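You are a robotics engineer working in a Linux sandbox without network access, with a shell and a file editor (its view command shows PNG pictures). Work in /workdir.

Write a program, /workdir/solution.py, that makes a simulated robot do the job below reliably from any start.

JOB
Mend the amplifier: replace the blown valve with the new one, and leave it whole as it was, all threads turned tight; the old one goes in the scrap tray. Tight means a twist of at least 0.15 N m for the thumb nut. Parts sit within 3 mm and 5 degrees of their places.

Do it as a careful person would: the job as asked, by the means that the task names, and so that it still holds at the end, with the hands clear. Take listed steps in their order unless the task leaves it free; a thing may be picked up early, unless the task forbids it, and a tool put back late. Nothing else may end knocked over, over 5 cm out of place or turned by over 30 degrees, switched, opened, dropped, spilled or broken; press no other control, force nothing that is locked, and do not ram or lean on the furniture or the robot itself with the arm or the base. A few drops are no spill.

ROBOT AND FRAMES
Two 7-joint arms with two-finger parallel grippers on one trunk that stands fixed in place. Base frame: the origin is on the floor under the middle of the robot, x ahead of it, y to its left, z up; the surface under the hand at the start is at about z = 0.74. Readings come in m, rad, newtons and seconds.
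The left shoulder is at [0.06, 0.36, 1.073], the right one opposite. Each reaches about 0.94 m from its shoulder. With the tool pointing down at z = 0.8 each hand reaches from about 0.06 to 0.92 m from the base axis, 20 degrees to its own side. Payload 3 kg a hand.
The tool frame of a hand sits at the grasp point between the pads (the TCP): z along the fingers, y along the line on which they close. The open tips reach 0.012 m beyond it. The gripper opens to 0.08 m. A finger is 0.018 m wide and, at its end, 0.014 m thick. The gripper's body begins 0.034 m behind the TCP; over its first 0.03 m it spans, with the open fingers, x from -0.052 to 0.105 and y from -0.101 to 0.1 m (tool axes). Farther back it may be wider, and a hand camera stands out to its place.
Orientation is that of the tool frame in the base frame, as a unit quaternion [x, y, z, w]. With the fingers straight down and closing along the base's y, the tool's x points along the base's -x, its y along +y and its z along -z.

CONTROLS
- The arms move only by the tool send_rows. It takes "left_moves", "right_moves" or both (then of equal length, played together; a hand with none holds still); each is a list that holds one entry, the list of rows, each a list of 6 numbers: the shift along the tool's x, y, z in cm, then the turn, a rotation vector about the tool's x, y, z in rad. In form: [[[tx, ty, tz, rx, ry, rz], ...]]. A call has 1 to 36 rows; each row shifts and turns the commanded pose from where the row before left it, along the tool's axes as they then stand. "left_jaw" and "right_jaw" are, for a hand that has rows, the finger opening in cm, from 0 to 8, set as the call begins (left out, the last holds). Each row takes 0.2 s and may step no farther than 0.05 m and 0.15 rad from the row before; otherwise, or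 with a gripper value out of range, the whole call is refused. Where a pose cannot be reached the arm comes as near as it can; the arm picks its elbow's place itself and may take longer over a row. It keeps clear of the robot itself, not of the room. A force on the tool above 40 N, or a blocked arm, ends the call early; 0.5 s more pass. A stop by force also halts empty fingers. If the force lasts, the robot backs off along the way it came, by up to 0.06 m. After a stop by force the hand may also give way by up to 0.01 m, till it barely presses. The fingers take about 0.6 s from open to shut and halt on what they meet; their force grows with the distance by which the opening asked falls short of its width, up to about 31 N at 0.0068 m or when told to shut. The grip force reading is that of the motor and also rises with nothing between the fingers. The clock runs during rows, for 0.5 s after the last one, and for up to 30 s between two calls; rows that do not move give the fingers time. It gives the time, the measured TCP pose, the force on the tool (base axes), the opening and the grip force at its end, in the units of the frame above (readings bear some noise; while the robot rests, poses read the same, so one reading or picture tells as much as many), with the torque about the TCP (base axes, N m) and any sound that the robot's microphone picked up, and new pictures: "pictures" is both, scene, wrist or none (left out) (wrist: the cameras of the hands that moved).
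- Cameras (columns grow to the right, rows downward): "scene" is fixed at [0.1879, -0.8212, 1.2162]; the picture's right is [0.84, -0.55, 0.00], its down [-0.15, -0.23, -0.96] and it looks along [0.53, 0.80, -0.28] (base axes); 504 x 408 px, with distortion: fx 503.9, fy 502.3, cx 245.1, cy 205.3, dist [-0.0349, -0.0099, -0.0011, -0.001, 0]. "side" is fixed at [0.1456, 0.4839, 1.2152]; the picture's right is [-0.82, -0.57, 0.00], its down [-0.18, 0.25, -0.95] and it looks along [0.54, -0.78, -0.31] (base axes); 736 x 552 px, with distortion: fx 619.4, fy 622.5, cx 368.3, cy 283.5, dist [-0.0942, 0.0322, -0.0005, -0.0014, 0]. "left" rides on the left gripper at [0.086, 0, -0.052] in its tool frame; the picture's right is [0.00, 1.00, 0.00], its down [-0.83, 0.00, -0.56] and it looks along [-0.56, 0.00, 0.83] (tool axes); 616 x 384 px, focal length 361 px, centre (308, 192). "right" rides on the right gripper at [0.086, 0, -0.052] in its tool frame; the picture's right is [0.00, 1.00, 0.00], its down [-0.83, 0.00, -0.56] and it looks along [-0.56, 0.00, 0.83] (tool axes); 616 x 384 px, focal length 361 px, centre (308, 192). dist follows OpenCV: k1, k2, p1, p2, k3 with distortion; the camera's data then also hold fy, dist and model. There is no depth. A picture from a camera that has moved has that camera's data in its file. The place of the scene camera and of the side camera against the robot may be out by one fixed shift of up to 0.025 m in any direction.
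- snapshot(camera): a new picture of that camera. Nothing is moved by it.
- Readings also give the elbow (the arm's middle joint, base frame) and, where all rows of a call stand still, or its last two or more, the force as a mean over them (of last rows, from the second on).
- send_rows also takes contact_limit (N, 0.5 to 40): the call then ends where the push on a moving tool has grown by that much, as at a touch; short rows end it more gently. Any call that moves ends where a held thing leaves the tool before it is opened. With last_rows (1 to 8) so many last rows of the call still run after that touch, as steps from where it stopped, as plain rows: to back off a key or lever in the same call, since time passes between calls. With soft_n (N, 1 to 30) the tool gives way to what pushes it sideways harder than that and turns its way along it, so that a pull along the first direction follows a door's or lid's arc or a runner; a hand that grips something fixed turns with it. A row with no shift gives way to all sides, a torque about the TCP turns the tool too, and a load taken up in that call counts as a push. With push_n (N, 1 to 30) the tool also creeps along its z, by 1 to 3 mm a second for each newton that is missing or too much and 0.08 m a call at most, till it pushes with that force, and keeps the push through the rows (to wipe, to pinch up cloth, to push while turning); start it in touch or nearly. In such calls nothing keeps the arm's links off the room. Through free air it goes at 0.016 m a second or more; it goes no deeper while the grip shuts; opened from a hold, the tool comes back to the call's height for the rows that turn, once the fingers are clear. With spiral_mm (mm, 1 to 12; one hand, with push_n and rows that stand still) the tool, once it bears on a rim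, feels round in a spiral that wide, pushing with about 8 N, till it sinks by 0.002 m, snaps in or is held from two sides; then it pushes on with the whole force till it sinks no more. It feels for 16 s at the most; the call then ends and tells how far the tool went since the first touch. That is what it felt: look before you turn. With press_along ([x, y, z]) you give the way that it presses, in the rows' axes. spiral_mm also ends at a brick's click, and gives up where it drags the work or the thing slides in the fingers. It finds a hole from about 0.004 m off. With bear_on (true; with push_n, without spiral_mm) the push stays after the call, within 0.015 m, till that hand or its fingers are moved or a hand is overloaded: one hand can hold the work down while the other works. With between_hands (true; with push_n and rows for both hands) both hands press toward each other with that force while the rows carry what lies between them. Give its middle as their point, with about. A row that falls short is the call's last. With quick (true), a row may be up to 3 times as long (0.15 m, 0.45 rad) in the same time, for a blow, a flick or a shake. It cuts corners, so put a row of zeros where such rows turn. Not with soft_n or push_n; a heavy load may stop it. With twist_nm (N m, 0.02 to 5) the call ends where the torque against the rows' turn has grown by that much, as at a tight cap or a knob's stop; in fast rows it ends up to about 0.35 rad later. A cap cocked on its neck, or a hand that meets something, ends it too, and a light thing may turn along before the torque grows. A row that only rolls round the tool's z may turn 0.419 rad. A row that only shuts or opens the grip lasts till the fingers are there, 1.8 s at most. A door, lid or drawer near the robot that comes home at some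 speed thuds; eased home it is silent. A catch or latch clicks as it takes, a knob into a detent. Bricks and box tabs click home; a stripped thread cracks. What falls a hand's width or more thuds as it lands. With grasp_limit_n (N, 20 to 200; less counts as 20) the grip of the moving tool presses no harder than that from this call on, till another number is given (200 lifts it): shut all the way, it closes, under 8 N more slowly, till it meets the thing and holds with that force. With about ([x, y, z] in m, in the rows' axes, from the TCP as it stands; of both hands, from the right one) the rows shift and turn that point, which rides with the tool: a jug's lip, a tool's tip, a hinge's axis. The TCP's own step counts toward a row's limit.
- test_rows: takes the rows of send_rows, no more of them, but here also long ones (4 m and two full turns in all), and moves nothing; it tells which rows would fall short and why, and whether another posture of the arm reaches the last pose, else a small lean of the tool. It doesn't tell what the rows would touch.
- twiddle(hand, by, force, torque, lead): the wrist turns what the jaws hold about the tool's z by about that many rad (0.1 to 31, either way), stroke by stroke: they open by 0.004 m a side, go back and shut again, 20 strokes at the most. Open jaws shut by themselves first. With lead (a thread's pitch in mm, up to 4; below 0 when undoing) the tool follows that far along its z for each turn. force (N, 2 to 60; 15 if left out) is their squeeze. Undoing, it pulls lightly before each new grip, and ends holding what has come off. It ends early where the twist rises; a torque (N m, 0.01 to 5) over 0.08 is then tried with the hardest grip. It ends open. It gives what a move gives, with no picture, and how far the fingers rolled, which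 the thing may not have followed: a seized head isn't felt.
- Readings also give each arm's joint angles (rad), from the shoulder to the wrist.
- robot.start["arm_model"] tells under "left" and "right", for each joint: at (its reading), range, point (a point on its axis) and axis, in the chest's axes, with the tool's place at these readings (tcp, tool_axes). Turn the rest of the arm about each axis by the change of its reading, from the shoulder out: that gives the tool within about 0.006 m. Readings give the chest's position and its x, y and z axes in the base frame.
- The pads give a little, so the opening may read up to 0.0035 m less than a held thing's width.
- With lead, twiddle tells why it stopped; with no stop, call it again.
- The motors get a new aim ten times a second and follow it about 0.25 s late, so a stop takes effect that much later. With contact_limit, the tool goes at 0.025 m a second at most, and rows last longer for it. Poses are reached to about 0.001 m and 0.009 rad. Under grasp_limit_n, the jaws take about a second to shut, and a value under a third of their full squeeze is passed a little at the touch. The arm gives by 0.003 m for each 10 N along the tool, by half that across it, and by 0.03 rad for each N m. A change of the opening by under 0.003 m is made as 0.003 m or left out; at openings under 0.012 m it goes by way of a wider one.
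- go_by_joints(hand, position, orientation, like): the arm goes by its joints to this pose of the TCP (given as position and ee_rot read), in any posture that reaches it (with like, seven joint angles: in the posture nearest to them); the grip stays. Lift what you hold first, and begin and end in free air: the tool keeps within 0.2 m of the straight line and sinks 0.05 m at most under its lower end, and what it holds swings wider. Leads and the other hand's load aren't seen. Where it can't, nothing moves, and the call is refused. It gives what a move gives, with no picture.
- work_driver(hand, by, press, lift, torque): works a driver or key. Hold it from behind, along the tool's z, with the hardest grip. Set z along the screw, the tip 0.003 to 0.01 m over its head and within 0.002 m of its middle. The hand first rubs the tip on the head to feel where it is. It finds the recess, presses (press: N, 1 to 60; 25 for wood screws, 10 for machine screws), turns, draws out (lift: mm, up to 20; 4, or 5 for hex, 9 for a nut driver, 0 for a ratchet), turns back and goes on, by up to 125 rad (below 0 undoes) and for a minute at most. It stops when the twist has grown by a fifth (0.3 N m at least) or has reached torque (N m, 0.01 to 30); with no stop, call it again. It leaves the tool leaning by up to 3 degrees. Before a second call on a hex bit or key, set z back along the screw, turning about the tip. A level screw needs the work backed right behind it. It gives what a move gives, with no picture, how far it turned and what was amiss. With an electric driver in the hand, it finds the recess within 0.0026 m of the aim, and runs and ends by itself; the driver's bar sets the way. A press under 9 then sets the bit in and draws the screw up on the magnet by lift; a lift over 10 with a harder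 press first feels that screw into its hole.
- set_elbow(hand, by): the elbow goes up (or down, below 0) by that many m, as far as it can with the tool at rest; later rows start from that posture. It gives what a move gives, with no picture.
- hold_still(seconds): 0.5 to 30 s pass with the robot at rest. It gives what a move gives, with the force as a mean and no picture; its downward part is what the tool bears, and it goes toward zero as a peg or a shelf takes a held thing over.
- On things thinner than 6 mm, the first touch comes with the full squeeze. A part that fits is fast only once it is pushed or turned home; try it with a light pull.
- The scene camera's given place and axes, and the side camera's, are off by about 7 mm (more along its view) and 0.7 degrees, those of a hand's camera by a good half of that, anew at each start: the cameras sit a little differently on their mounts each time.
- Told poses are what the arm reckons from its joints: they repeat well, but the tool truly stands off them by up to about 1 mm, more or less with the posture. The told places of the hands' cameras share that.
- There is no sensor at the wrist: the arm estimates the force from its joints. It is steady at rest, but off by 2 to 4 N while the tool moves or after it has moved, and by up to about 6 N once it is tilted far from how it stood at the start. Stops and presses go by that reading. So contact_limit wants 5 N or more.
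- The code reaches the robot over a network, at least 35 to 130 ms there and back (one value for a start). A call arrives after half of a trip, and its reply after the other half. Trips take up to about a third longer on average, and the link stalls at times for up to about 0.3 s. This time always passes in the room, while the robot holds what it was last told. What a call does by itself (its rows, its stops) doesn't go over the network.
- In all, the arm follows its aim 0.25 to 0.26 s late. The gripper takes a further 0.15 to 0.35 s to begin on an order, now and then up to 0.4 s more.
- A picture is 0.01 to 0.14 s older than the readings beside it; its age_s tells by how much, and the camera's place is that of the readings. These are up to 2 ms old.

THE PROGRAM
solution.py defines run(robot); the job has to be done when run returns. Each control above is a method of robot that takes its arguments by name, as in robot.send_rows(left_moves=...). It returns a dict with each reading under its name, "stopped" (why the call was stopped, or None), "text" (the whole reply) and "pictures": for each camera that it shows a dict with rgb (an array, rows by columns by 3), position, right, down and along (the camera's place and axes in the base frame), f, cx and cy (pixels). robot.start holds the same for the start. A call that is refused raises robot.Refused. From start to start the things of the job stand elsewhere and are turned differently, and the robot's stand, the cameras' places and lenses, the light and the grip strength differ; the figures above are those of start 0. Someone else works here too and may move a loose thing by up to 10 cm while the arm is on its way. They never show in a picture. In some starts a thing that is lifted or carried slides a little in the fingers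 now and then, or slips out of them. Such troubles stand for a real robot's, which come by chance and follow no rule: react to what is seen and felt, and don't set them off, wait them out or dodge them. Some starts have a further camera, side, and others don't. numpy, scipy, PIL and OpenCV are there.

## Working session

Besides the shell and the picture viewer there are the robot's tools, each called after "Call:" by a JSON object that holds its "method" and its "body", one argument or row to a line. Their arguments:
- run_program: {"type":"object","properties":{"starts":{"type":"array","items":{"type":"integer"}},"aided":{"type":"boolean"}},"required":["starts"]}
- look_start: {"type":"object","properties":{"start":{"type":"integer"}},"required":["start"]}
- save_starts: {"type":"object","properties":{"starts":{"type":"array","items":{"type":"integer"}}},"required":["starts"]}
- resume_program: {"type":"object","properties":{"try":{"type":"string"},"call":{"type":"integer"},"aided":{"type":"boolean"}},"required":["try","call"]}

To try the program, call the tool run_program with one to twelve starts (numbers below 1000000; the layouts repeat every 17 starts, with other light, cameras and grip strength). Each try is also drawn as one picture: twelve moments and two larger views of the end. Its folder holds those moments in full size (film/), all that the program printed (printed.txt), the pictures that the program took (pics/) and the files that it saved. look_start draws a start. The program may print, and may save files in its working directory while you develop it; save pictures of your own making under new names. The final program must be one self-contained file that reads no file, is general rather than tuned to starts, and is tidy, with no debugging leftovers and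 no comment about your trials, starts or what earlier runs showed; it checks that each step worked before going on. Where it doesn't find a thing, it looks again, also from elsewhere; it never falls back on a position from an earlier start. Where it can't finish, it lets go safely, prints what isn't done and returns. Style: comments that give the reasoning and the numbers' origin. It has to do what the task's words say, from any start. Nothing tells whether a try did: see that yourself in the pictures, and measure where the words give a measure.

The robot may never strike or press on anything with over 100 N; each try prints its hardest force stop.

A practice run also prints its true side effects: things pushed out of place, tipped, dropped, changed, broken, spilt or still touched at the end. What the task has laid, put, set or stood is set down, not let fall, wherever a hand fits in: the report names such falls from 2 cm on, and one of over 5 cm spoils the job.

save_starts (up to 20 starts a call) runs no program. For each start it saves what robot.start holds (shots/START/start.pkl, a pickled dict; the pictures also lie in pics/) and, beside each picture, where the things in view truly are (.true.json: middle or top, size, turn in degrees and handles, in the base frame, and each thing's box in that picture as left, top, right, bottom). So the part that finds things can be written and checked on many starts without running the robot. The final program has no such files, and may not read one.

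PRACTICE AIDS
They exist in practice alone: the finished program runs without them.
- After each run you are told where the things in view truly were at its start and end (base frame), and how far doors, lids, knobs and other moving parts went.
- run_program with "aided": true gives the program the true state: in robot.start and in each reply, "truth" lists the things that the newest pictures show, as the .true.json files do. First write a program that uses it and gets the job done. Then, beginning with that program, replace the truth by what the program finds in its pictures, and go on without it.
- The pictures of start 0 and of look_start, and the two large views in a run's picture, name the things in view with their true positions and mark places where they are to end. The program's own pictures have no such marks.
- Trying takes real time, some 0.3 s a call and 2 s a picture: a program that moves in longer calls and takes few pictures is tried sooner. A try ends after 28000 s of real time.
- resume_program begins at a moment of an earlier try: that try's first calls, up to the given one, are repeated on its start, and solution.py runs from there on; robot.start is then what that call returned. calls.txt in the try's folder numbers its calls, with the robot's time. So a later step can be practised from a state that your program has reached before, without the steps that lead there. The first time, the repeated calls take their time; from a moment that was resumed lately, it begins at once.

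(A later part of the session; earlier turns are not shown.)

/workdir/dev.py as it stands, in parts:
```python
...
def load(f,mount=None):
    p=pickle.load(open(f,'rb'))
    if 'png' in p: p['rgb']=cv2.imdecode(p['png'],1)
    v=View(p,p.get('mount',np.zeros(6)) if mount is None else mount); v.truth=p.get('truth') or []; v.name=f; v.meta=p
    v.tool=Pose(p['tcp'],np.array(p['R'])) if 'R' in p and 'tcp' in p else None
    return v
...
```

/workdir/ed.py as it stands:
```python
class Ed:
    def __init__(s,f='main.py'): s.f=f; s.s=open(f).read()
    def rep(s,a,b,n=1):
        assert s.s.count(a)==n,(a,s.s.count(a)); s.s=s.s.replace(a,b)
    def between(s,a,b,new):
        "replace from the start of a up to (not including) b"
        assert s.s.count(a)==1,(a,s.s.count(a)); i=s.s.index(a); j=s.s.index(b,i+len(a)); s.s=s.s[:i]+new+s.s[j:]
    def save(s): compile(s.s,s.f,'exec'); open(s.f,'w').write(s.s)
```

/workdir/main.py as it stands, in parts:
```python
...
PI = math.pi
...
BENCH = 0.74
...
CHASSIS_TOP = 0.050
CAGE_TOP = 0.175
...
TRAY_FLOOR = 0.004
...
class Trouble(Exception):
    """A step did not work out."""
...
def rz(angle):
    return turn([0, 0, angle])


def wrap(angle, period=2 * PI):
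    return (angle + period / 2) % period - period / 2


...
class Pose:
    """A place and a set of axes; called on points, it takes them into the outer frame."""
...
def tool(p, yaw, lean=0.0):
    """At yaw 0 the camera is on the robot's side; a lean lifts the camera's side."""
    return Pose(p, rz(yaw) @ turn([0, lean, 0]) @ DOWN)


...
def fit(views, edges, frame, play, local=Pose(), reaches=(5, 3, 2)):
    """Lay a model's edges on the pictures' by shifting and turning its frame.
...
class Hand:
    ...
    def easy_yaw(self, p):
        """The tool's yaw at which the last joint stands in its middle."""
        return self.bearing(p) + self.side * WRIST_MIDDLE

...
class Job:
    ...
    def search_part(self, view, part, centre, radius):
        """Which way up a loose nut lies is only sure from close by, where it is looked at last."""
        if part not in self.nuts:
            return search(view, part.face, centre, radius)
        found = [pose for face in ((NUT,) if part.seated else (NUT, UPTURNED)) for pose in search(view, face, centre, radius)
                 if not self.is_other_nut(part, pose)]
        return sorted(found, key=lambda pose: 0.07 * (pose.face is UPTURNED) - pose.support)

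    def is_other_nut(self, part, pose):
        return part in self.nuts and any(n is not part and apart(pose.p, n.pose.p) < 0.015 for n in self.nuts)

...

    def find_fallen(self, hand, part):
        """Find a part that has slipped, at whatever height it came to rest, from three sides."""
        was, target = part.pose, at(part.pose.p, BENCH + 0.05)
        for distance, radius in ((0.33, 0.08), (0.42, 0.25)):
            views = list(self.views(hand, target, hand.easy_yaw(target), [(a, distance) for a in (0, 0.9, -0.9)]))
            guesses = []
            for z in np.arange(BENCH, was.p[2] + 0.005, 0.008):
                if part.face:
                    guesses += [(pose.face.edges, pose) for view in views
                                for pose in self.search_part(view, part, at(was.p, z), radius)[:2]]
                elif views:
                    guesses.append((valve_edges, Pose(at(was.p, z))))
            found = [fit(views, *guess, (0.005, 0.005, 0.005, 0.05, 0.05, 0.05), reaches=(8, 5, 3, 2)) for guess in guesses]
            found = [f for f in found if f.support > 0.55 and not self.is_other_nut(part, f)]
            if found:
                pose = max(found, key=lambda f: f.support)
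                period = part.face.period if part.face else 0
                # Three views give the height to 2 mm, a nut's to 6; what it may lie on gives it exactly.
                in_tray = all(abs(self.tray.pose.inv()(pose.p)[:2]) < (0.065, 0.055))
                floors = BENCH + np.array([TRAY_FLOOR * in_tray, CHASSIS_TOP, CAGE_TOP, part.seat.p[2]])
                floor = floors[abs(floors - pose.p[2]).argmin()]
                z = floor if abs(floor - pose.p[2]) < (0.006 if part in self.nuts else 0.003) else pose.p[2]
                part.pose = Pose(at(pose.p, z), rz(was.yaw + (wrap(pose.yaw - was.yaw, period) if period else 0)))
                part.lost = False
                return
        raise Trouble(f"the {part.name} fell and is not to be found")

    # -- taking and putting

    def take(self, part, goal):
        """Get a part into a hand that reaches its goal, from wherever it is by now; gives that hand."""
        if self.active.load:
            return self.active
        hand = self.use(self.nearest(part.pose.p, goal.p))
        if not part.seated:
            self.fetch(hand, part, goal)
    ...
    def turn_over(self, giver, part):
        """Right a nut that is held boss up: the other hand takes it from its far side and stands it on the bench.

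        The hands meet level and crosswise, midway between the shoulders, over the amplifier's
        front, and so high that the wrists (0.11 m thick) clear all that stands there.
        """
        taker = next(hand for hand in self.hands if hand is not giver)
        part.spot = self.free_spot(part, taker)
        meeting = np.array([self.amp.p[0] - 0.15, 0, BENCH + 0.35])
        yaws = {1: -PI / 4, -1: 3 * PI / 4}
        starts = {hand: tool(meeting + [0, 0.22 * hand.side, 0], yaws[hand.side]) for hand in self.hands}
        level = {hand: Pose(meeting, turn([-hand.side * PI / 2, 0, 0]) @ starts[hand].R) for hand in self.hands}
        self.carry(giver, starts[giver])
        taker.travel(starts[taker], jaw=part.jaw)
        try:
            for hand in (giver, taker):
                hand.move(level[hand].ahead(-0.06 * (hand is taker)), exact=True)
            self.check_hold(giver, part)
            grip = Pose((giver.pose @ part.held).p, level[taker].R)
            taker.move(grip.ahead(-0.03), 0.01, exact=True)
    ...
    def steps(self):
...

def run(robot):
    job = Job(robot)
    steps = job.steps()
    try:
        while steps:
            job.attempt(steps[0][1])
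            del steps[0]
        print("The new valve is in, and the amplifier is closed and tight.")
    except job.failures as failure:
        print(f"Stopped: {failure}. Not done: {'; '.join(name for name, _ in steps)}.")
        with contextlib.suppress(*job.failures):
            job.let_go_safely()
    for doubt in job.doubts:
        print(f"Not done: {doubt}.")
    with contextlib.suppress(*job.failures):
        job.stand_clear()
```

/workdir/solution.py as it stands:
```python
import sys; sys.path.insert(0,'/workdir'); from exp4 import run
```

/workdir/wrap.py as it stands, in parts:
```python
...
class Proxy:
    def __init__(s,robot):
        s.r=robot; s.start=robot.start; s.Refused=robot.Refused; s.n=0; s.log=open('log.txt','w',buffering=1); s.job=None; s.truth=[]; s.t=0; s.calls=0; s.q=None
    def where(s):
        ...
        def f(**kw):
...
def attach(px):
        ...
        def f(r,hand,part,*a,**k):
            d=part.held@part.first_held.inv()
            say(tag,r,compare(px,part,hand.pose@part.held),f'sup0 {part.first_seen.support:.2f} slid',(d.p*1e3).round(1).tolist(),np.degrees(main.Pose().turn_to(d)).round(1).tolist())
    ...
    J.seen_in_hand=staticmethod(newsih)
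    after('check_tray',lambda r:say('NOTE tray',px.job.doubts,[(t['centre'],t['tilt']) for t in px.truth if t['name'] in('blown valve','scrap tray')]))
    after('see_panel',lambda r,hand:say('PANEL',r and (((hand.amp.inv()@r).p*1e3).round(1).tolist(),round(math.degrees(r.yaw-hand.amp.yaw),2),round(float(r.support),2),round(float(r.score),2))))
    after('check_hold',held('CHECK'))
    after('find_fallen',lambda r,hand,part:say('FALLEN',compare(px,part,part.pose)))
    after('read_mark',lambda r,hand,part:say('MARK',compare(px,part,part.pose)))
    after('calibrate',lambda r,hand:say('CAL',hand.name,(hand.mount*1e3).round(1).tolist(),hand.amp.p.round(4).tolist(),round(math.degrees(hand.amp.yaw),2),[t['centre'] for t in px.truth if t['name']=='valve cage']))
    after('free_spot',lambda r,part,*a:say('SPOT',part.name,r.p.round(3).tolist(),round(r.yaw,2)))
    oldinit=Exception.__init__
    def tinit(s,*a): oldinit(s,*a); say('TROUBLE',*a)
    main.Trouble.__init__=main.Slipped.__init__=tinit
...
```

```bash
cd /workdir; grep -E "^    |turn_over" runs/029_start10/log.txt | grep -v "set_down>" | sed -E 's/ (el=|Tz=|yaw=)[^ ]*//g; s/position=.*like=[^]]*\]//' | cut -c1-215 | head -64
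```

```text
    FALLEN right cage nut at [0.657, -0.095, 0.922] yaw -0.0 tilt 0.0 ERR [1.0, 1.0, -6.0] yaw -53.0 truetilt 0
    SIGHT left cage nut at [0.4202, 0.3404, 0.747] yaw -0.0 tilt 0.0 ERR [0.2, 0.4, 0.0] yaw -134.0 truetilt 0
    SIGHT left cage nut at [0.4199, 0.3397, 0.747] yaw -0.0 tilt 0.0 ERR [-0.1, -0.3, 0.0] yaw -134.0 truetilt 0
    HOLD left cage nut at [0.4194, 0.3393, 0.7475] yaw -0.0 tilt 0.0 ERR [0.4, 0.3, 0.5] yaw -135.0 truetilt 1 sup0 0.96
    SPOT left cage nut [0.5, 0.11, 0.74] -0.0
#45 t=1338 l turn_over>carry>travel>rise>move  p=[0.4188, 0.3395, 0.9737] q7=-0.92 q=-0.8,-0.6,0.9,2.8,0.6,0.9 F=[1.6, -1.9, 1.1] o=0.0236 g=45.0 
#48 t=1340 l turn_over>carry>travel>move  p=[0.5062, 0.2207, 1.09] q7=-0.83 q=-0.8,-0.5,1.0,2.3,0.4,1.2 F=[2.0, -1.6, 0.0] o=0.0236 g=44.9 
#49 t=1343 r turn_over>travel>swing  p=[0.5063, -0.2193, 1.0899] q7=-2.02 q=0.5,-0.3,-0.1,2.3,-0.0,1.1 F=[-2.2, 0.5, 0.4] o=0.0801 g=0.2 
#50 t=1344 r turn_over>travel>move jaw=4.4 p=[0.5051, -0.2203, 1.0898] q7=-2.01 q=0.5,-0.3,-0.1,2.3,-0.0,1.1 F=[-2.2, 0.6, 0.8] o=0.044 g=0.0 
#52 t=1347 l turn_over>move  p=[0.5062, 0.0009, 1.0914] q7=-1.66 q=-0.4,0.1,0.8,2.4,1.8,1.3 F=[1.4, -0.3, -0.1] o=0.0236 g=45.0 
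#53 t=1348 l turn_over>move  p=[0.5061, -0.0007, 1.0901] q7=-1.67 q=-0.4,0.1,0.8,2.3,1.8,1.3 F=[1.4, -0.3, -0.1] o=0.0236 g=44.8 
#54 t=1349 l turn_over>move  p=[0.506, 0.0003, 1.0896] q7=-1.66 q=-0.4,0.1,0.8,2.3,1.8,1.3 F=[1.4, -0.3, -0.2] o=0.0236 g=44.8 
#55 t=1350 l turn_over>move  p=[0.5055, -0.0004, 1.0901] q7=-1.66 q=-0.4,0.1,0.8,2.4,1.8,1.3 F=[1.4, -0.2, 0.3] o=0.0236 g=45.4 
#57 t=1352 r turn_over>move  p=[0.5058, -0.0601, 1.0904] q7=-3.22 q=0.7,-0.0,-0.5,2.4,1.7,1.4 F=[1.1, 1.0, -0.6] o=0.044 g=0.0 
#58 t=1353 r turn_over>move  p=[0.5052, -0.06, 1.0904] q7=-3.21 q=0.7,0.0,-0.5,2.4,1.7,1.4 F=[1.4, 1.2, -1.0] o=0.044 g=0.0 
#59 t=1354 r turn_over>move  p=[0.5061, -0.0608, 1.089] q7=-3.22 q=0.7,0.0,-0.5,2.4,1.7,1.4 F=[1.8, 2.4, -0.6] o=0.044 g=0.0 
#60 t=1355 r turn_over>move  p=[0.5061, -0.0595, 1.0903] q7=-3.21 q=0.7,-0.0,-0.5,2.4,1.7,1.4 F=[1.1, 1.8, -1.3] o=0.044 g=0.1 
#61 t=1355 PIC p006_left_turn_over-check_hold.pkl
    CHECK True left cage nut at [0.5053, -0.0063, 1.0909] yaw -90.3 tilt 89.9 ERR [0.3, -0.3, 0.9] yaw 178.7 truetilt 89 sup0 0.96 slid [-0.1, -1.2, 0.2] [0.1, 0.2, 0.0]
#62 t=1356 r turn_over>move  p=[0.5054, -0.0428, 1.0917] q7=-3.21 q=0.8,0.0,-0.5,2.4,1.8,1.4 F=[1.0, 0.8, -2.0] o=0.044 g=0.1 
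#63 t=1357 r turn_over>move  p=[0.5055, -0.0431, 1.091] q7=-3.21 q=0.7,0.0,-0.5,2.4,1.8,1.4 F=[0.7, 1.7, -2.0] o=0.044 g=0.1 
#64 t=1358 r turn_over>move  p=[0.5048, -0.0438, 1.0905] q7=-3.22 q=0.8,0.0,-0.5,2.4,1.8,1.4 F=[0.7, 1.4, -1.9] o=0.044 g=0.0 
#65 t=1359 r turn_over>move  p=[0.5055, -0.0429, 1.0908] q7=-3.22 q=0.8,0.0,-0.5,2.4,1.8,1.4 F=[1.0, 1.5, -1.8] o=0.044 g=0.0 
#66 t=1361 r turn_over contact_limit=8 p=[0.5053, -0.0137, 1.091] q7=-3.21 q=0.8,0.0,-0.4,2.4,1.8,1.4 F=[1.1, 1.6, -0.6] o=0.044 g=0.1 
#67 t=1362 r turn_over>grip jaw=0 p=[0.5051, -0.0137, 1.0907] q7=-3.21 q=0.8,0.0,-0.4,2.4,1.8,1.4 F=[-0.2, 1.8, -0.7] o=0.0235 g=45.7 
#68 t=1363 l turn_over>grip jaw=4.4 p=[0.506, 0.0, 1.09] q7=-1.66 q=-0.4,0.1,0.8,2.4,1.8,1.3 F=[1.6, -0.3, 0.6] o=0.0435 g=0.1 
#69 t=1363 PIC p007_right_turn_over-note_hold.pkl
    HOLD left cage nut at [0.5054, -0.0069, 1.0909] yaw 89.7 tilt 89.8 ERR [-0.6, -0.9, 0.9] yaw -1.3 truetilt 89 sup0 0.23
#71 t=1365 l turn_over>move  p=[0.5054, 0.0598, 1.0896] q7=-1.64 q=-0.5,-0.0,0.7,2.4,1.8,1.4 F=[0.7, -0.4, -0.3] o=0.0435 g=0.1 
#73 t=1368 l turn_over>move  p=[0.5062, 0.2208, 1.0901] q7=-0.85 q=-0.8,-0.5,1.0,2.3,0.5,1.2 F=[1.8, -2.0, 1.2] o=0.0435 g=0.0 
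#75 t=1369 r turn_over>move  p=[0.5052, -0.0736, 1.0909] q7=-3.21 q=0.7,-0.0,-0.5,2.4,1.7,1.4 F=[2.0, 3.1, -1.5] o=0.0235 g=44.8 
#77 t=1372 r turn_over>move  p=[0.5071, -0.2208, 1.0901] q7=-2.03 q=0.4,-0.3,-0.1,2.3,-0.0,1.1 F=[-1.2, 1.4, 0.3] o=0.0235 g=45.0 
    SLID left cage nut #77 turn_over>move z=1.090 d=[0.3, 0.2, 0.5] tilt 0->179 o=0.0235
#78 t=1375 l turn_over>use>travel>swing  p=[0.2999, 0.6205, 1.1502] q7=-0.81 q=-0.8,-0.7,-0.0,2.5,-0.0,1.3 F=[0.9, -2.5, 1.7] o=0.0435 g=0.0 
#79 t=1376 l turn_over>use>travel>move  p=[0.3002, 0.619, 1.1503] q7=-0.81 q=-0.8,-0.7,-0.0,2.5,-0.0,1.3 F=[0.8, -2.3, 1.5] o=0.0435 g=0.1 
    CHECK False left cage nut at [0.4997, 0.1108, 0.7724] yaw 89.8 tilt 0.3 ERR [0.7, 1.8, -3.6] yaw 74.8 truetilt 179 sup0 0.23 slid [-0.0, -0.7, 4.7] [0.0, -0.2, -0.0]
#91 t=1396 PIC p009_right_turn_over-set_down.pkl
    SIGHT left cage nut at [0.4995, 0.1104, 0.747] yaw -0.0 tilt 0.0 ERR [0.5, 1.4, 0.0] yaw -15.0 truetilt 180 UPTURNED
    SIGHT left cage nut at [0.4999, 0.108, 0.747] yaw -0.0 tilt 0.0 ERR [0.9, -1.0, 0.0] yaw -15.0 truetilt 180
    SIGHT left cage nut at [0.4994, 0.1104, 0.747] yaw -0.0 tilt 0.0 ERR [0.4, 1.4, 0.0] yaw -15.0 truetilt 180 UPTURNED
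    HOLD left cage nut at [0.4996, 0.111, 0.7483] yaw -0.0 tilt 0.0 ERR [-0.4, 1.0, 1.3] yaw -15.0 truetilt 179 sup0 0.59
    SPOT left cage nut [0.5, 0.11, 0.74] -0.0
#126 t=1451 r turn_over>carry>travel>rise>move  p=[0.4987, 0.1101, 0.9746] q7=-0.63 q=0.4,0.4,0.4,1.8,-0.2,1.0 F=[-0.7, 1.4, -0.1] o=0.0235 g=45.7 
#129 t=1453 r turn_over>carry>travel>move  p=[0.5062, -0.2207, 1.0904] q7=-2.10 q=0.1,-0.3,0.2,2.3,0.1,1.1 F=[-1.2, 2.2, 0.1] o=0.0235 g=45.3 
#130 t=1456 l turn_over>travel>swing  p=[0.5069, 0.2194, 1.09] q7=-0.48 q=0.3,-0.3,0.0,2.3,0.0,1.1 F=[2.2, -2.0, -0.5] o=0.0435 g=0.0 
#131 t=1457 l turn_over>travel>move jaw=4.4 p=[0.5052, 0.2204, 1.0901] q7=-0.49 q=0.3,-0.3,0.0,2.3,0.0,1.1 F=[2.4, -2.3, -0.8] o=0.0435 g=0.0 
#133 t=1460 r turn_over>move  p=[0.5061, -0.0004, 1.0907] q7=-3.22 q=0.4,0.0,0.0,2.4,1.9,1.3 F=[1.5, 2.2, -2.2] o=0.0235 g=44.8 
    SLID left cage nut #133 turn_over>move z=1.091 d=[-0.7, 0.3, 0.5] tilt 179->0 o=0.0235
#134 t=1460 r turn_over>move  p=[0.5057, 0.0001, 1.0894] q7=-3.22 q=0.4,0.0,0.0,2.4,1.9,1.3 F=[1.7, 1.6, -2.1] o=0.0235 g=44.8 
#135 t=1461 r turn_over>move  p=[0.5057, 0.0001, 1.0894] q7=-3.23 q=0.4,0.1,0.0,2.4,1.9,1.3 F=[1.4, 2.0, -1.8] o=0.0235 g=45.2 
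#136 t=1462 r turn_over>move  p=[0.5061, 0.0005, 1.091] q7=-3.21 q=0.4,0.0,0.0,2.4,1.9,1.3 F=[1.0, 2.3, -1.9] o=0.0235 g=45.3 
#138 t=1466 l turn_over>move  p=[0.5046, 0.0603, 1.09] q7=-1.65 q=0.5,-0.0,-0.3,2.4,1.7,1.4 F=[1.6, -0.2, 0.2] o=0.0435 g=0.0 
#139 t=1467 l turn_over>move  p=[0.5055, 0.0598, 1.0898] q7=-1.64 q=0.5,0.0,-0.3,2.4,1.7,1.4 F=[1.9, -0.8, 0.4] o=0.0435 g=0.0 
#140 t=1468 l turn_over>move  p=[0.506, 0.0603, 1.0899] q7=-1.64 q=0.5,0.0,-0.3,2.4,1.7,1.4 F=[1.7, -0.2, -0.3] o=0.0435 g=0.0 
#141 t=1468 PIC p014_right_turn_over-check_hold.pkl
    CHECK False left cage nut at [0.5063, 0.0101, 1.0911] yaw 90.2 tilt 89.9 ERR [0.3, 1.1, 0.1] yaw 0.2 truetilt 90 sup0 0.59 slid [0.0, -0.3, 3.2] [-0.3, -0.4, 0.0]
#142 t=1469 l turn_over>move  p=[0.5067, 0.0465, 1.0913] q7=-1.64 q=0.5,0.0,-0.3,2.4,1.8,1.4 F=[1.5, 0.1, -0.4] o=0.0435 g=0.0 
#143 t=1470 l turn_over>move  p=[0.5058, 0.0475, 1.0912] q7=-1.64 q=0.5,0.0,-0.3,2.4,1.8,1.4 F=[1.7, 0.3, -0.4] o=0.0435 g=0.0 
#144 t=1470 l turn_over>move  p=[0.5059, 0.0474, 1.0913] q7=-1.64 q=0.5,0.0,-0.3,2.4,1.8,1.4 F=[1.7, 0.3, -0.6] o=0.0435 g=0.1 
#145 t=1471 l turn_over>move  p=[0.5074, 0.0472, 1.0912] q7=-1.64 q=0.5,0.0,-0.3,2.4,1.8,1.4 F=[1.7, 0.3, -0.7] o=0.0435 g=0.0 
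#146 t=1474 l turn_over contact_limit=8 p=[0.5067, 0.0172, 1.0914] q7=-1.64 q=0.6,0.0,-0.2,2.4,1.8,1.4 F=[0.8, 0.9, -0.4] o=0.0435 g=0.0 
#147 t=1476 l turn_over>grip jaw=0 p=[0.5072, 0.0175, 1.0917] q7=-1.64 q=0.6,0.0,-0.2,2.4,1.8,1.4 F=[0.9, 1.4, -0.1] o=0.0235 g=45.3 
#148 t=1477 r turn_over>grip jaw=4.4 p=[0.5062, 0.0003, 1.0908] q7=-3.21 q=0.4,0.0,0.0,2.4,1.9,1.3 F=[1.8, 3.3, -1.2] o=0.0444 g=0.0 
#149 t=1477 PIC p015_left_turn_over-note_hold.pkl
```

View /workdir/runs/029_start10/film.png

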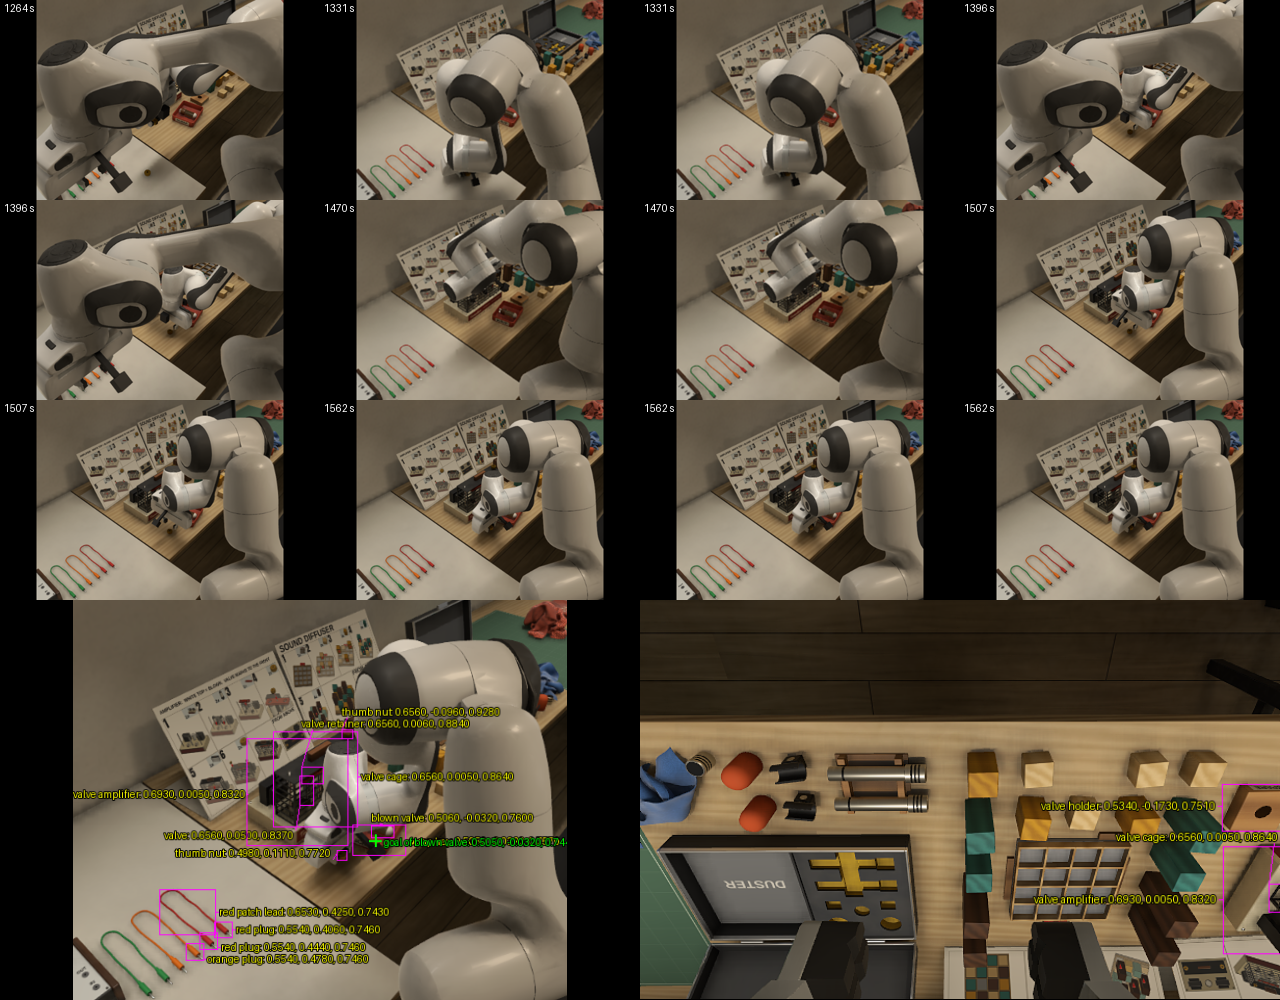

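```bash
cd /workdir; cat > e5.py <<'EOF'
from ed import Ed
e=Ed()
e.between('''    def find_fallen(self, hand, part):''','''    # -- taking and putting''','''    def triangulate(self, hand, part, target, distance, radius, heights):
        """The part's pose by pictures from three sides, wherever among these heights it stands, or None."""
        views = list(self.views(hand, target, hand.easy_yaw(target), [(a, distance) for a in (0, 0.9, -0.9)]))
        found = []
        for centre in (at(target, z) for z in heights if views):
            guesses = [pose for view in views for pose in self.search_part(view, part, centre, radius)[:2]] if part.face else []
            for edges, guess in [(pose.face.edges, pose) for pose in guesses] if part.face else [(valve_edges, Pose(centre))]:
                found.append(fit(views, edges, guess, (0.005, 0.005, 0.005, 0.05, 0.05, 0.05), reaches=(8, 5, 3, 2)))
        return max((f for f in found if f.support > 0.55 and not self.is_other_nut(part, f)), key=lambda f: f.support, default=None)

    def find_fallen(self, hand, part):
        """Find a part that has slipped, at whatever height it came to rest."""
        was = part.pose
        for distance, radius in ((0.33, 0.08), (0.42, 0.25)):
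            pose = self.triangulate(hand, part, at(was.p, BENCH + 0.05), distance, radius, np.arange(BENCH, was.p[2] + 0.005, 0.008))
            if pose and part in self.nuts:  # from afar, one that lies boss up passes for an upright one 4 mm lower
                pose = self.triangulate(hand, part, pose.p, 0.17, 0.012, pose.p[2] + np.array([-0.004, 0, 0.004])) or pose
            if pose:
                # The views give the height to 2 mm; what it may lie on gives it exactly.
                floors = BENCH + np.array([0, TRAY_FLOOR, CHASSIS_TOP, CAGE_TOP, part.seat.p[2]])
                floor = floors[abs(floors - pose.p[2]).argmin()]
                period = part.face.period if part.face else 0
                part.pose = Pose(at(pose.p, floor if abs(floor - pose.p[2]) < 0.003 else pose.p[2]),
                                 rz(was.yaw + (wrap(pose.yaw - was.yaw, period) if period else 0)))
                part.lost = False
                return
        raise Trouble(f"the {part.name} fell and is not to be found")

''')
e.rep('''        yaws = {1: -PI / 4, -1: 3 * PI / 4}
        starts = {hand: tool(meeting + [0, 0.22 * hand.side, 0], yaws[hand.side]) for hand in self.hands}
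''','''        starts = {hand: tool(meeting + [0, 0.22 * hand.side, 0], yaw) for hand, yaw in zip(self.hands, (0, PI / 2))}
''')
e.save()
e=Ed('wrap.py')
e.rep('''    oldinit=Exception.__init__''','''    oldatt=J.attempt
    def attempt(s,step):
        C=lambda p:p and main.Pose(p.p,p.R)
        st=dict(hands=[dict(mount=h.mount,amp=C(h.amp),panel=C(h.panel)) for h in s.hands],job=dict(amp=C(s.amp),bare=s.bare,inland=s.inland,clutter=s.clutter),
                parts=[dict(pose=C(p.pose),seat=C(p.seat),spot=C(p.spot),seated=p.seated,risen=p.risen,lost=p.lost) for p in s.parts],active=s.hands.index(s.active),k=px.k)
        pickle.dump(st,open(f'state{px.k:02d}.st','wb')); say('STEP',px.k,s.steps()[px.k%15][0],'after call',px.calls); px.k+=1
        return oldatt(s,step)
    J.attempt=attempt
    oldinit=Exception.__init__''')
e.rep("s.calls=0; s.q=None","s.calls=0; s.q=None; s.k=0")
e.rep('''def run(robot):''','''def resume(robot,path):
    "go on from a saved step"
    st=pickle.load(open(path,'rb')); init=main.Job.__init__; steps=main.Job.steps; first=[True]
    def newinit(s,robot):
        init(s,robot); s.__dict__.update(st['job']); s.active=s.hands[st['active']]; robot.k=st['k']
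        for o,d in zip(s.hands+s.parts,st['hands']+st['parts']): o.__dict__.update(d)
    def newsteps(s):
        k=st['k'] if first[0] else 0; first[0]=False; return steps(s)[k:]
    main.Job.__init__=newinit; main.Job.steps=newsteps; run(robot)
def run(robot):''')
e.save()
EOF
python3 e5.py; python3 - <<'EOF'
import sys; sys.path.insert(0,'/workdir')
import main
class R: 
    Refused=KeyError
    start={f'{h}_{k}':v for h in('left','right') for k,v in (('position',[0,0,1]),('ee_rot',[0,1,0,0]))}
print(len(main.Job(R()).steps()))
EOF
python3 -m pyflakes main.py 2>/dev/null; echo "import sys; sys.path.insert(0,'/workdir'); from wrap import run" > solution.py; df -h /workdir | tail -1; du -sh runs
```

```text
15
/dev/vda        252G  4.0G   78G   5% /
2.6G	runs
```

Call:
{"method": "run_program", "body": {
  "starts": [100,101,102,103,104,105,106,107,108,109,110,111],
  "aided": true
}}

```text
start 100: the program ran to its end; ended at 1562 s after 1008 calls; force stops 0; side effects: none; picture: runs/030_start100/film.png
truly, at the start (base frame, m): valve retainer middle [0.706, 0.055, 0.884], turned -90.0 degrees; valve cage middle [0.706, 0.055, 0.864], turned -90.0 degrees; valve middle [0.706, 0.1, 0.837], turned -90.0 degrees; valve middle [0.575, -0.054, 0.794], turned -87.0 degrees; thumb nut middle [0.706, 0.055, 0.895], turned -90.0 degrees; thumb nut middle [0.706, 0.156, 0.922], turned -90.0 degrees; thumb nut middle [0.706, -0.046, 0.922], turned -90.0 degrees; blown valve middle [0.706, 0.01, 0.837], turned -90.0 degrees; scrap top [0.553, 0.164, 0.744], turned -70.0 degrees; diffuser block middle [0.591, -0.233, 0.781], turned -96.0 degrees; diffuser block middle [0.515, -0.235, 0.757], turned -90.0 degrees; diffuser block middle [0.588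, -0.31, 0.769], turned -87.0 degrees; diffuser block middle [0.667, -0.233, 0.781], turned -91.0 degrees; diffuser block middle [0.515, -0.31, 0.757], turned -84.0 degrees; diffuser block middle [0.743, -0.23, 0.793], turned -95.0 degrees; diffuser block middle [0.588, -0.385, 0.757], turned -95.0 degrees
truly, at the end (base frame, m): valve retainer middle [0.707, 0.055, 0.884], turned -90.0 degrees; valve cage middle [0.706, 0.055, 0.864], turned -90.0 degrees; valve middle [0.706, 0.1, 0.837], turned -90.0 degrees; valve middle [0.706, 0.01, 0.837], turned -90.0 degrees; thumb nut middle [0.706, 0.055, 0.895], turned -85.0 degrees; thumb nut middle [0.706, 0.156, 0.922], turned -82.0 degrees; thumb nut middle [0.706, -0.046, 0.922], turned -7.0 degrees; blown valve middle [0.552, 0.157, 0.76], turned 138.0 degrees
The new valve is in, and the amplifier is closed and tight.

start 101: the program ran to its end; ended at 1418 s after 922 calls; force stops 0; side effects: none; picture: runs/030_start101/film.png
truly, at the start (base frame, m): valve retainer middle [0.656, -0.245, 0.884], turned -90.0 degrees; valve cage middle [0.656, -0.245, 0.864], turned -90.0 degrees; valve middle [0.656, -0.2, 0.837], turned -90.0 degrees; valve middle [0.516, -0.438, 0.794], turned -63.0 degrees; thumb nut middle [0.656, -0.245, 0.895], turned -90.0 degrees; thumb nut middle [0.656, -0.144, 0.922], turned -90.0 degrees; thumb nut middle [0.656, -0.346, 0.922], turned -90.0 degrees; blown valve middle [0.656, -0.29, 0.837], turned -90.0 degrees; scrap top [0.511, -0.099, 0.744], turned -84.0 degrees; diffuser block middle [0.541, -0.533, 0.781], turned -96.0 degrees; diffuser block middle [0.465, -0.535, 0.757], turned -90.0 degrees; diffuser block middle [0.538, -0.61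, 0.769], turned -87.0 degrees; diffuser block middle [0.617, -0.533, 0.781], turned -91.0 degrees; diffuser block middle [0.465, -0.61, 0.757], turned -84.0 degrees; valve holder middle [0.516, -0.438, 0.751], turned -63.0 degrees; diffuser block middle [0.693, -0.53, 0.793], turned -95.0 degrees
truly, at the end (base frame, m): valve retainer middle [0.656, -0.246, 0.884], turned -90.0 degrees; valve cage middle [0.656, -0.244, 0.864], turned -90.0 degrees; valve middle [0.655, -0.2, 0.837], turned -90.0 degrees; valve middle [0.655, -0.29, 0.837], turned -90.0 degrees; thumb nut middle [0.655, -0.245, 0.895], turned -97.0 degrees; thumb nut middle [0.655, -0.144, 0.922], turned 60.0 degrees; thumb nut middle [0.655, -0.346, 0.922], turned 73.0 degrees; blown valve middle [0.505, -0.105, 0.76], turned 128.0 degrees; scrap top [0.511, -0.099, 0.744], turned -84.0 degrees; diffuser block middle [0.465, -0.61, 0.757], turned -84.0 degrees; diffuser block middle [0.465, -0.535, 0.757], turned -90.0 degrees; diffuser block middle [0.465, -0.76, 0.757], turned -85.0 degrees; diffuser block middle [0.541, -0.533, 0.781], turned -96.0 degrees; diffuser block middle [0.538, -0.61, 0.769], turned -87.0 degrees
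The new valve is in, and the amplifier is closed and tight.

start 102: the program ran to its end; ended at 1440 s after 890 calls; force stops 0; side effects: none; picture: runs/030_start102/film.png
truly, at the start (base frame, m): valve retainer middle [0.706, -0.195, 0.884], turned -90.0 degrees; valve cage middle [0.706, -0.195, 0.864], turned -90.0 degrees; valve middle [0.706, -0.15, 0.837], turned -90.0 degrees; valve middle [0.554, -0.271, 0.794], turned -101.0 degrees; thumb nut middle [0.706, -0.195, 0.895], turned -90.0 degrees; thumb nut middle [0.706, -0.094, 0.922], turned -90.0 degrees; thumb nut middle [0.706, -0.296, 0.922], turned -90.0 degrees; blown valve middle [0.706, -0.24, 0.837], turned -90.0 degrees; scrap top [0.565, -0.108, 0.744], turned -78.0 degrees; valve holder middle [0.554, -0.271, 0.751], turned -101.0 degrees; diffuser block middle [0.591, -0.483, 0.781], turned -96.0 degrees; diffuser block middle [0.515, -0.485, 0.757], turned -90.0 degrees
truly, at the end (base frame, m): valve retainer middle [0.706, -0.195, 0.884], turned -90.0 degrees; valve cage middle [0.705, -0.194, 0.864], turned -90.0 degrees; valve middle [0.706, -0.15, 0.837], turned -90.0 degrees; valve middle [0.706, -0.24, 0.837], turned -90.0 degrees; thumb nut middle [0.706, -0.195, 0.895], turned -94.0 degrees; thumb nut middle [0.706, -0.094, 0.922], turned -64.0 degrees; thumb nut middle [0.706, -0.296, 0.922], turned 40.0 degrees; blown valve middle [0.559, -0.107, 0.76], turned 104.0 degrees; scrap top [0.565, -0.108, 0.744], turned -78.0 degrees
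The new valve is in, and the amplifier is closed and tight.

start 103: the program ran to its end; ended at 1443 s after 913 calls; force stops 0; side effects: none; picture: runs/030_start103/film.png
truly, at the start (base frame, m): valve retainer middle [0.656, 0.005, 0.884], turned -90.0 degrees; valve cage middle [0.656, 0.005, 0.864], turned -90.0 degrees; valve middle [0.656, 0.05, 0.837], turned -90.0 degrees; valve middle [0.544, -0.095, 0.794], turned -90.0 degrees; thumb nut middle [0.656, 0.005, 0.895], turned -90.0 degrees; thumb nut middle [0.656, 0.106, 0.922], turned -90.0 degrees; thumb nut middle [0.656, -0.096, 0.922], turned -90.0 degrees; blown valve middle [0.656, -0.04, 0.837], turned -90.0 degrees; scrap top [0.511, 0.093, 0.744], turned -105.0 degrees; diffuser block middle [0.693, -0.28, 0.793], turned -95.0 degrees; diffuser block middle [0.617, -0.283, 0.781], turned -91.0 degrees; diffuser block middle [0.541, -0.283, 0.781], turned -96.0 degrees; diffuser block middle [0.769, -0.28, 0.793], turned -92.0 degrees; scrap tray middle [0.511, 0.093, 0.757], turned -105.0 degrees; diffuser block middle [0.538, -0.36, 0.769], turned -87.0 degrees; diffuser block middle [0.465, -0.285, 0.757], turned -90.0 degrees
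truly, at the end (base frame, m): valve retainer middle [0.656, 0.005, 0.884], turned -90.0 degrees; valve cage middle [0.655, 0.005, 0.864], turned -90.0 degrees; valve middle [0.656, 0.05, 0.837], turned -90.0 degrees; valve middle [0.656, -0.04, 0.837], turned -90.0 degrees; thumb nut middle [0.656, 0.005, 0.895], turned -115.0 degrees; thumb nut middle [0.656, 0.106, 0.922], turned 13.0 degrees; thumb nut middle [0.656, -0.096, 0.922], turned -29.0 degrees; blown valve middle [0.502, 0.093, 0.76], turned 107.0 degrees; scrap top [0.511, 0.093, 0.744], turned -105.0 degrees; diffuser block middle [0.465, -0.51, 0.757], turned -85.0 degrees
The new valve is in, and the amplifier is closed and tight.

start 104: the program ran to its end; ended at 1491 s after 955 calls; force stops 1, the hardest at 40 N; side effects: none; picture: runs/030_start104/film.png
truly, at the start (base frame, m): valve retainer middle [0.706, 0.055, 0.884], turned -90.0 degrees; valve cage middle [0.706, 0.055, 0.864], turned -90.0 degrees; valve middle [0.706, 0.1, 0.837], turned -90.0 degrees; valve middle [0.577, -0.085, 0.794], turned -67.0 degrees; thumb nut middle [0.706, 0.055, 0.895], turned -90.0 degrees; thumb nut middle [0.706, 0.156, 0.922], turned -90.0 degrees; thumb nut middle [0.706, -0.046, 0.922], turned -90.0 degrees; blown valve middle [0.706, 0.01, 0.837], turned -90.0 degrees; scrap top [0.563, 0.091, 0.744], turned -117.0 degrees; diffuser block middle [0.591, -0.233, 0.781], turned -96.0 degrees; diffuser block middle [0.667, -0.233, 0.781], turned -91.0 degrees; diffuser block middle [0.515, -0.235, 0.757], turned -90.0 degrees
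truly, at the end (base frame, m): valve retainer middle [0.705, 0.055, 0.884], turned -90.0 degrees; valve cage middle [0.705, 0.054, 0.864], turned -90.0 degrees; valve middle [0.706, 0.1, 0.837], turned -90.0 degrees; valve middle [0.706, 0.01, 0.837], turned -90.0 degrees; thumb nut middle [0.706, 0.055, 0.895], turned 43.0 degrees; thumb nut middle [0.706, 0.156, 0.922], turned 83.0 degrees; thumb nut middle [0.706, -0.046, 0.922], turned 6.0 degrees; blown valve middle [0.558, 0.096, 0.76], turned 63.0 degrees; scrap top [0.563, 0.091, 0.744], turned -117.0 degrees
The new valve is in, and the amplifier is closed and tight.

start 105: the program ran to its end; ended at 1346 s after 873 calls; force stops 0; side effects: none; picture: runs/030_start105/film.png
truly, at the start (base frame, m): valve retainer middle [0.756, -0.145, 0.884], turned -90.0 degrees; valve cage middle [0.756, -0.145, 0.864], turned -90.0 degrees; valve middle [0.756, -0.1, 0.837], turned -90.0 degrees; valve middle [0.611, -0.35, 0.794], turned -82.0 degrees; thumb nut middle [0.756, -0.145, 0.895], turned -90.0 degrees; thumb nut middle [0.756, -0.044, 0.922], turned -90.0 degrees; thumb nut middle [0.756, -0.246, 0.922], turned -90.0 degrees; blown valve middle [0.756, -0.19, 0.837], turned -90.0 degrees; scrap top [0.621, -0.216, 0.744], turned -20.0 degrees; diffuser block middle [0.565, -0.435, 0.757], turned -90.0 degrees; valve holder middle [0.611, -0.35, 0.751], turned -82.0 degrees; scrap tray middle [0.621, -0.216, 0.757], turned -20.0 degrees; diffuser block middle [0.641, -0.433, 0.781], turned -96.0 degrees
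truly, at the end (base frame, m): valve retainer middle [0.757, -0.145, 0.884], turned -90.0 degrees; valve cage middle [0.757, -0.144, 0.864], turned -90.0 degrees; valve middle [0.756, -0.1, 0.837], turned -90.0 degrees; valve middle [0.756, -0.19, 0.837], turned -90.0 degrees; thumb nut middle [0.756, -0.145, 0.895], turned -79.0 degrees; thumb nut middle [0.756, -0.044, 0.922], turned 63.0 degrees; thumb nut middle [0.756, -0.246, 0.922], turned 8.0 degrees; blown valve middle [0.634, -0.214, 0.76], turned 89.0 degrees; scrap top [0.629, -0.217, 0.744], turned -20.0 degrees
The new valve is in, and the amplifier is closed and tight.

start 106: the program ran to its end; ended at 1358 s after 886 calls; force stops 1, the hardest at 40 N; side effects: none; picture: runs/030_start106/film.png
truly, at the start (base frame, m): valve retainer middle [0.706, -0.195, 0.884], turned -90.0 degrees; valve cage middle [0.706, -0.195, 0.864], turned -90.0 degrees; valve middle [0.706, -0.15, 0.837], turned -90.0 degrees; valve middle [0.589, -0.272, 0.794], turned -118.0 degrees; thumb nut middle [0.706, -0.195, 0.895], turned -90.0 degrees; thumb nut middle [0.706, -0.094, 0.922], turned -90.0 degrees; thumb nut middle [0.706, -0.296, 0.922], turned -90.0 degrees; blown valve middle [0.706, -0.24, 0.837], turned -90.0 degrees; scrap top [0.57, -0.048, 0.744], turned -100.0 degrees; valve holder middle [0.589, -0.272, 0.751], turned -118.0 degrees; diffuser block middle [0.591, -0.483, 0.781], turned -96.0 degrees; diffuser block middle [0.515, -0.485, 0.757], turned -90.0 degrees
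truly, at the end (base frame, m): valve retainer middle [0.705, -0.195, 0.884], turned -90.0 degrees; valve cage middle [0.705, -0.194, 0.864], turned -90.0 degrees; valve middle [0.706, -0.15, 0.837], turned -90.0 degrees; valve middle [0.706, -0.24, 0.837], turned -90.0 degrees; thumb nut middle [0.706, -0.195, 0.895], turned -93.0 degrees; thumb nut middle [0.706, -0.094, 0.922], turned 35.0 degrees; thumb nut middle [0.705, -0.296, 0.922], turned 105.0 degrees; blown valve middle [0.568, -0.048, 0.76], turned 111.0 degrees; scrap top [0.57, -0.048, 0.744], turned -100.0 degrees
The new valve is in, and the amplifier is closed and tight.

start 107: the program ran to its end; ended at 1456 s after 959 calls; force stops 0; side effects: none; picture: runs/030_start107/film.png
truly, at the start (base frame, m): valve retainer middle [0.656, 0.005, 0.884], turned -90.0 degrees; valve cage middle [0.656, 0.005, 0.864], turned -90.0 degrees; valve middle [0.656, 0.05, 0.837], turned -90.0 degrees; valve middle [0.631, -0.196, 0.794], turned -113.0 degrees; thumb nut middle [0.656, 0.005, 0.895], turned -90.0 degrees; thumb nut middle [0.656, 0.106, 0.922], turned -90.0 degrees; thumb nut middle [0.656, -0.096, 0.922], turned -90.0 degrees; blown valve middle [0.656, -0.04, 0.837], turned -90.0 degrees; scrap top [0.497, 0.061, 0.744], turned -94.0 degrees; red plug middle [0.554, 0.406, 0.746], turned 90.0 degrees; diffuser block middle [0.541, -0.283, 0.781], turned -96.0 degrees; red plug middle [0.554, 0.444, 0.746], turned 90.0 degrees; red patch lead middle [0.653, 0.425, 0.743]; diffuser block middle [0.617, -0.283, 0.781], turned -91.0 degrees; diffuser block middle [0.465, -0.285, 0.757], turned -90.0 degrees; orange plug middle [0.554, 0.478, 0.746], turned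 90.0 degrees
truly, at the end (base frame, m): valve retainer middle [0.656, 0.006, 0.884], turned -90.0 degrees; valve cage middle [0.655, 0.005, 0.864], turned -90.0 degrees; valve middle [0.656, 0.05, 0.837], turned -90.0 degrees; valve middle [0.656, -0.04, 0.837], turned -90.0 degrees; thumb nut middle [0.656, 0.005, 0.895], turned -111.0 degrees; thumb nut middle [0.656, 0.106, 0.922], turned 9.0 degrees; thumb nut middle [0.656, -0.096, 0.922], turned -3.0 degrees; blown valve middle [0.5, 0.062, 0.76], turned 119.0 degrees; scrap top [0.497, 0.061, 0.744], turned -94.0 degrees; diffuser block middle [0.465, -0.51, 0.757], turned -85.0 degrees
The new valve is in, and the amplifier is closed and tight.

start 108: the program ran to its end; ended at 1616 s after 1091 calls; force stops 0; side effects: none; picture: runs/030_start108/film.png
truly, at the start (base frame, m): valve retainer middle [0.656, 0.005, 0.884], turned -90.0 degrees; valve cage middle [0.656, 0.005, 0.864], turned -90.0 degrees; valve middle [0.656, 0.05, 0.837], turned -90.0 degrees; valve middle [0.514, -0.093, 0.794], turned -69.0 degrees; thumb nut middle [0.656, 0.005, 0.895], turned -90.0 degrees; thumb nut middle [0.656, 0.106, 0.922], turned -90.0 degrees; thumb nut middle [0.656, -0.096, 0.922], turned -90.0 degrees; blown valve middle [0.656, -0.04, 0.837], turned -90.0 degrees; scrap top [0.498, 0.108, 0.744], turned -94.0 degrees; diffuser block middle [0.541, -0.283, 0.781], turned -96.0 degrees; diffuser block middle [0.617, -0.283, 0.781], turned -91.0 degrees; diffuser block middle [0.465, -0.285, 0.757], turned -90.0 degrees; diffuser block middle [0.538, -0.36, 0.769], turned -87.0 degrees; diffuser block middle [0.693, -0.28, 0.793], turned -95.0 degrees; diffuser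 block middle [0.465, -0.36, 0.757], turned -84.0 degrees; valve holder middle [0.514, -0.093, 0.751], turned -69.0 degrees
truly, at the end (base frame, m): valve retainer middle [0.657, 0.006, 0.884], turned -90.0 degrees; valve cage middle [0.656, 0.004, 0.864], turned -90.0 degrees; valve middle [0.656, 0.05, 0.837], turned -90.0 degrees; valve middle [0.656, -0.04, 0.837], turned -90.0 degrees; thumb nut middle [0.656, 0.005, 0.895], turned -53.0 degrees; thumb nut middle [0.656, 0.106, 0.922], turned 167.0 degrees; thumb nut middle [0.656, -0.096, 0.922], turned 6.0 degrees; blown valve middle [0.492, 0.104, 0.76], turned 118.0 degrees; diffuser block middle [0.465, -0.51, 0.757], turned -85.0 degrees
The new valve is in, and the amplifier is closed and tight.

start 109: the program ran to its end; ended at 1458 s after 957 calls; force stops 0; side effects: none; picture: runs/030_start109/film.png
truly, at the start (base frame, m): valve retainer middle [0.656, -0.145, 0.884], turned -90.0 degrees; valve cage middle [0.656, -0.145, 0.864], turned -90.0 degrees; valve middle [0.656, -0.1, 0.837], turned -90.0 degrees; valve middle [0.511, -0.284, 0.794], turned -80.0 degrees; thumb nut middle [0.656, -0.145, 0.895], turned -90.0 degrees; thumb nut middle [0.656, -0.044, 0.922], turned -90.0 degrees; thumb nut middle [0.656, -0.246, 0.922], turned -90.0 degrees; blown valve middle [0.656, -0.19, 0.837], turned -90.0 degrees; scrap top [0.516, 0.008, 0.744], turned -97.0 degrees; diffuser block middle [0.541, -0.433, 0.781], turned -96.0 degrees; diffuser block middle [0.465, -0.435, 0.757], turned -90.0 degrees; diffuser block middle [0.617, -0.433, 0.781], turned -91.0 degrees; valve holder middle [0.511, -0.284, 0.751], turned -80.0 degrees; scrap tray middle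 [0.516, 0.008, 0.757], turned -97.0 degrees; red plug middle [0.554, 0.256, 0.746], turned 90.0 degrees; diffuser block middle [0.538, -0.51, 0.769], turned -87.0 degrees
truly, at the end (base frame, m): valve retainer middle [0.656, -0.145, 0.884], turned -90.0 degrees; valve cage middle [0.656, -0.145, 0.864], turned -90.0 degrees; valve middle [0.656, -0.1, 0.837], turned -90.0 degrees; valve middle [0.655, -0.19, 0.837], turned -90.0 degrees; thumb nut middle [0.655, -0.145, 0.895], turned -29.0 degrees; thumb nut middle [0.656, -0.044, 0.922], turned -29.0 degrees; thumb nut middle [0.655, -0.246, 0.922], turned 62.0 degrees; blown valve middle [0.504, 0.005, 0.76], turned 115.0 degrees; scrap top [0.516, 0.008, 0.744], turned -97.0 degrees; diffuser block middle [0.465, -0.66, 0.757], turned -85.0 degrees; diffuser block middle [0.465, -0.51, 0.757], turned -84.0 degrees
The new valve is in, and the amplifier is closed and tight.

start 110: the program ran to its end; ended at 1336 s after 862 calls; force stops 1, the hardest at 40 N; side effects: none; picture: runs/030_start110/film.png
truly, at the start (base frame, m): valve retainer middle [0.706, -0.195, 0.884], turned -90.0 degrees; valve cage middle [0.706, -0.195, 0.864], turned -90.0 degrees; valve middle [0.706, -0.15, 0.837], turned -90.0 degrees; valve middle [0.521, -0.322, 0.794], turned -67.0 degrees; thumb nut middle [0.706, -0.195, 0.895], turned -90.0 degrees; thumb nut middle [0.706, -0.094, 0.922], turned -90.0 degrees; thumb nut middle [0.706, -0.296, 0.922], turned -90.0 degrees; blown valve middle [0.706, -0.24, 0.837], turned -90.0 degrees; scrap top [0.549, -0.118, 0.744], turned -73.0 degrees; diffuser block middle [0.591, -0.483, 0.781], turned -96.0 degrees; valve holder middle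 [0.521, -0.322, 0.751], turned -67.0 degrees; diffuser block middle [0.515, -0.485, 0.757], turned -90.0 degrees; diffuser block middle [0.667, -0.483, 0.781], turned -91.0 degrees; diffuser block middle [0.588, -0.56, 0.769], turned -87.0 degrees; diffuser block middle [0.515, -0.56, 0.757], turned -84.0 degrees; diffuser block middle [0.743, -0.48, 0.793], turned -95.0 degrees
truly, at the end (base frame, m): valve retainer middle [0.706, -0.195, 0.884], turned -90.0 degrees; valve cage middle [0.705, -0.195, 0.864], turned -90.0 degrees; valve middle [0.705, -0.15, 0.837], turned -90.0 degrees; valve middle [0.705, -0.24, 0.837], turned -90.0 degrees; thumb nut middle [0.705, -0.195, 0.895], turned -4.0 degrees; thumb nut middle [0.705, -0.094, 0.922], turned 5.0 degrees; thumb nut middle [0.705, -0.296, 0.922], turned 7.0 degrees; blown valve middle [0.542, -0.124, 0.76], turned 124.0 degrees; scrap top [0.549, -0.118, 0.744], turned -73.0 degrees
The new valve is in, and the amplifier is closed and tight.

start 111: the program ran to its end; ended at 1658 s after 1056 calls; force stops 0; side effects: none; picture: runs/030_start111/film.png
truly, at the start (base frame, m): valve retainer middle [0.756, -0.195, 0.884], turned -90.0 degrees; valve cage middle [0.756, -0.195, 0.864], turned -90.0 degrees; valve middle [0.756, -0.15, 0.837], turned -90.0 degrees; valve middle [0.633, -0.397, 0.794], turned -98.0 degrees; thumb nut middle [0.756, -0.195, 0.895], turned -90.0 degrees; thumb nut middle [0.756, -0.094, 0.922], turned -90.0 degrees; thumb nut middle [0.756, -0.296, 0.922], turned -90.0 degrees; blown valve middle [0.756, -0.24, 0.837], turned -90.0 degrees; scrap top [0.616, -0.069, 0.744], turned -91.0 degrees; scrap tray middle [0.616, -0.069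, 0.757], turned -91.0 degrees; red plug middle [0.654, 0.206, 0.746], turned 90.0 degrees; red plug middle [0.654, 0.244, 0.746], turned 90.0 degrees; red patch lead middle [0.753, 0.225, 0.743]; diffuser block middle [0.565, -0.485, 0.757], turned -90.0 degrees; orange plug middle [0.654, 0.278, 0.746], turned 90.0 degrees
truly, at the end (base frame, m): valve retainer middle [0.756, -0.195, 0.884], turned -90.0 degrees; valve cage middle [0.756, -0.195, 0.864], turned -90.0 degrees; valve middle [0.755, -0.15, 0.837], turned -90.0 degrees; valve middle [0.755, -0.24, 0.837], turned -90.0 degrees; thumb nut middle [0.755, -0.195, 0.895], turned -37.0 degrees; thumb nut middle [0.755, -0.094, 0.922], turned 52.0 degrees; thumb nut middle [0.755, -0.296, 0.922], turned -115.0 degrees; blown valve middle [0.61, -0.076, 0.76], turned 136.0 degrees; scrap top [0.616, -0.069, 0.744], turned -91.0 degrees
The new valve is in, and the amplifier is closed and tight.
```

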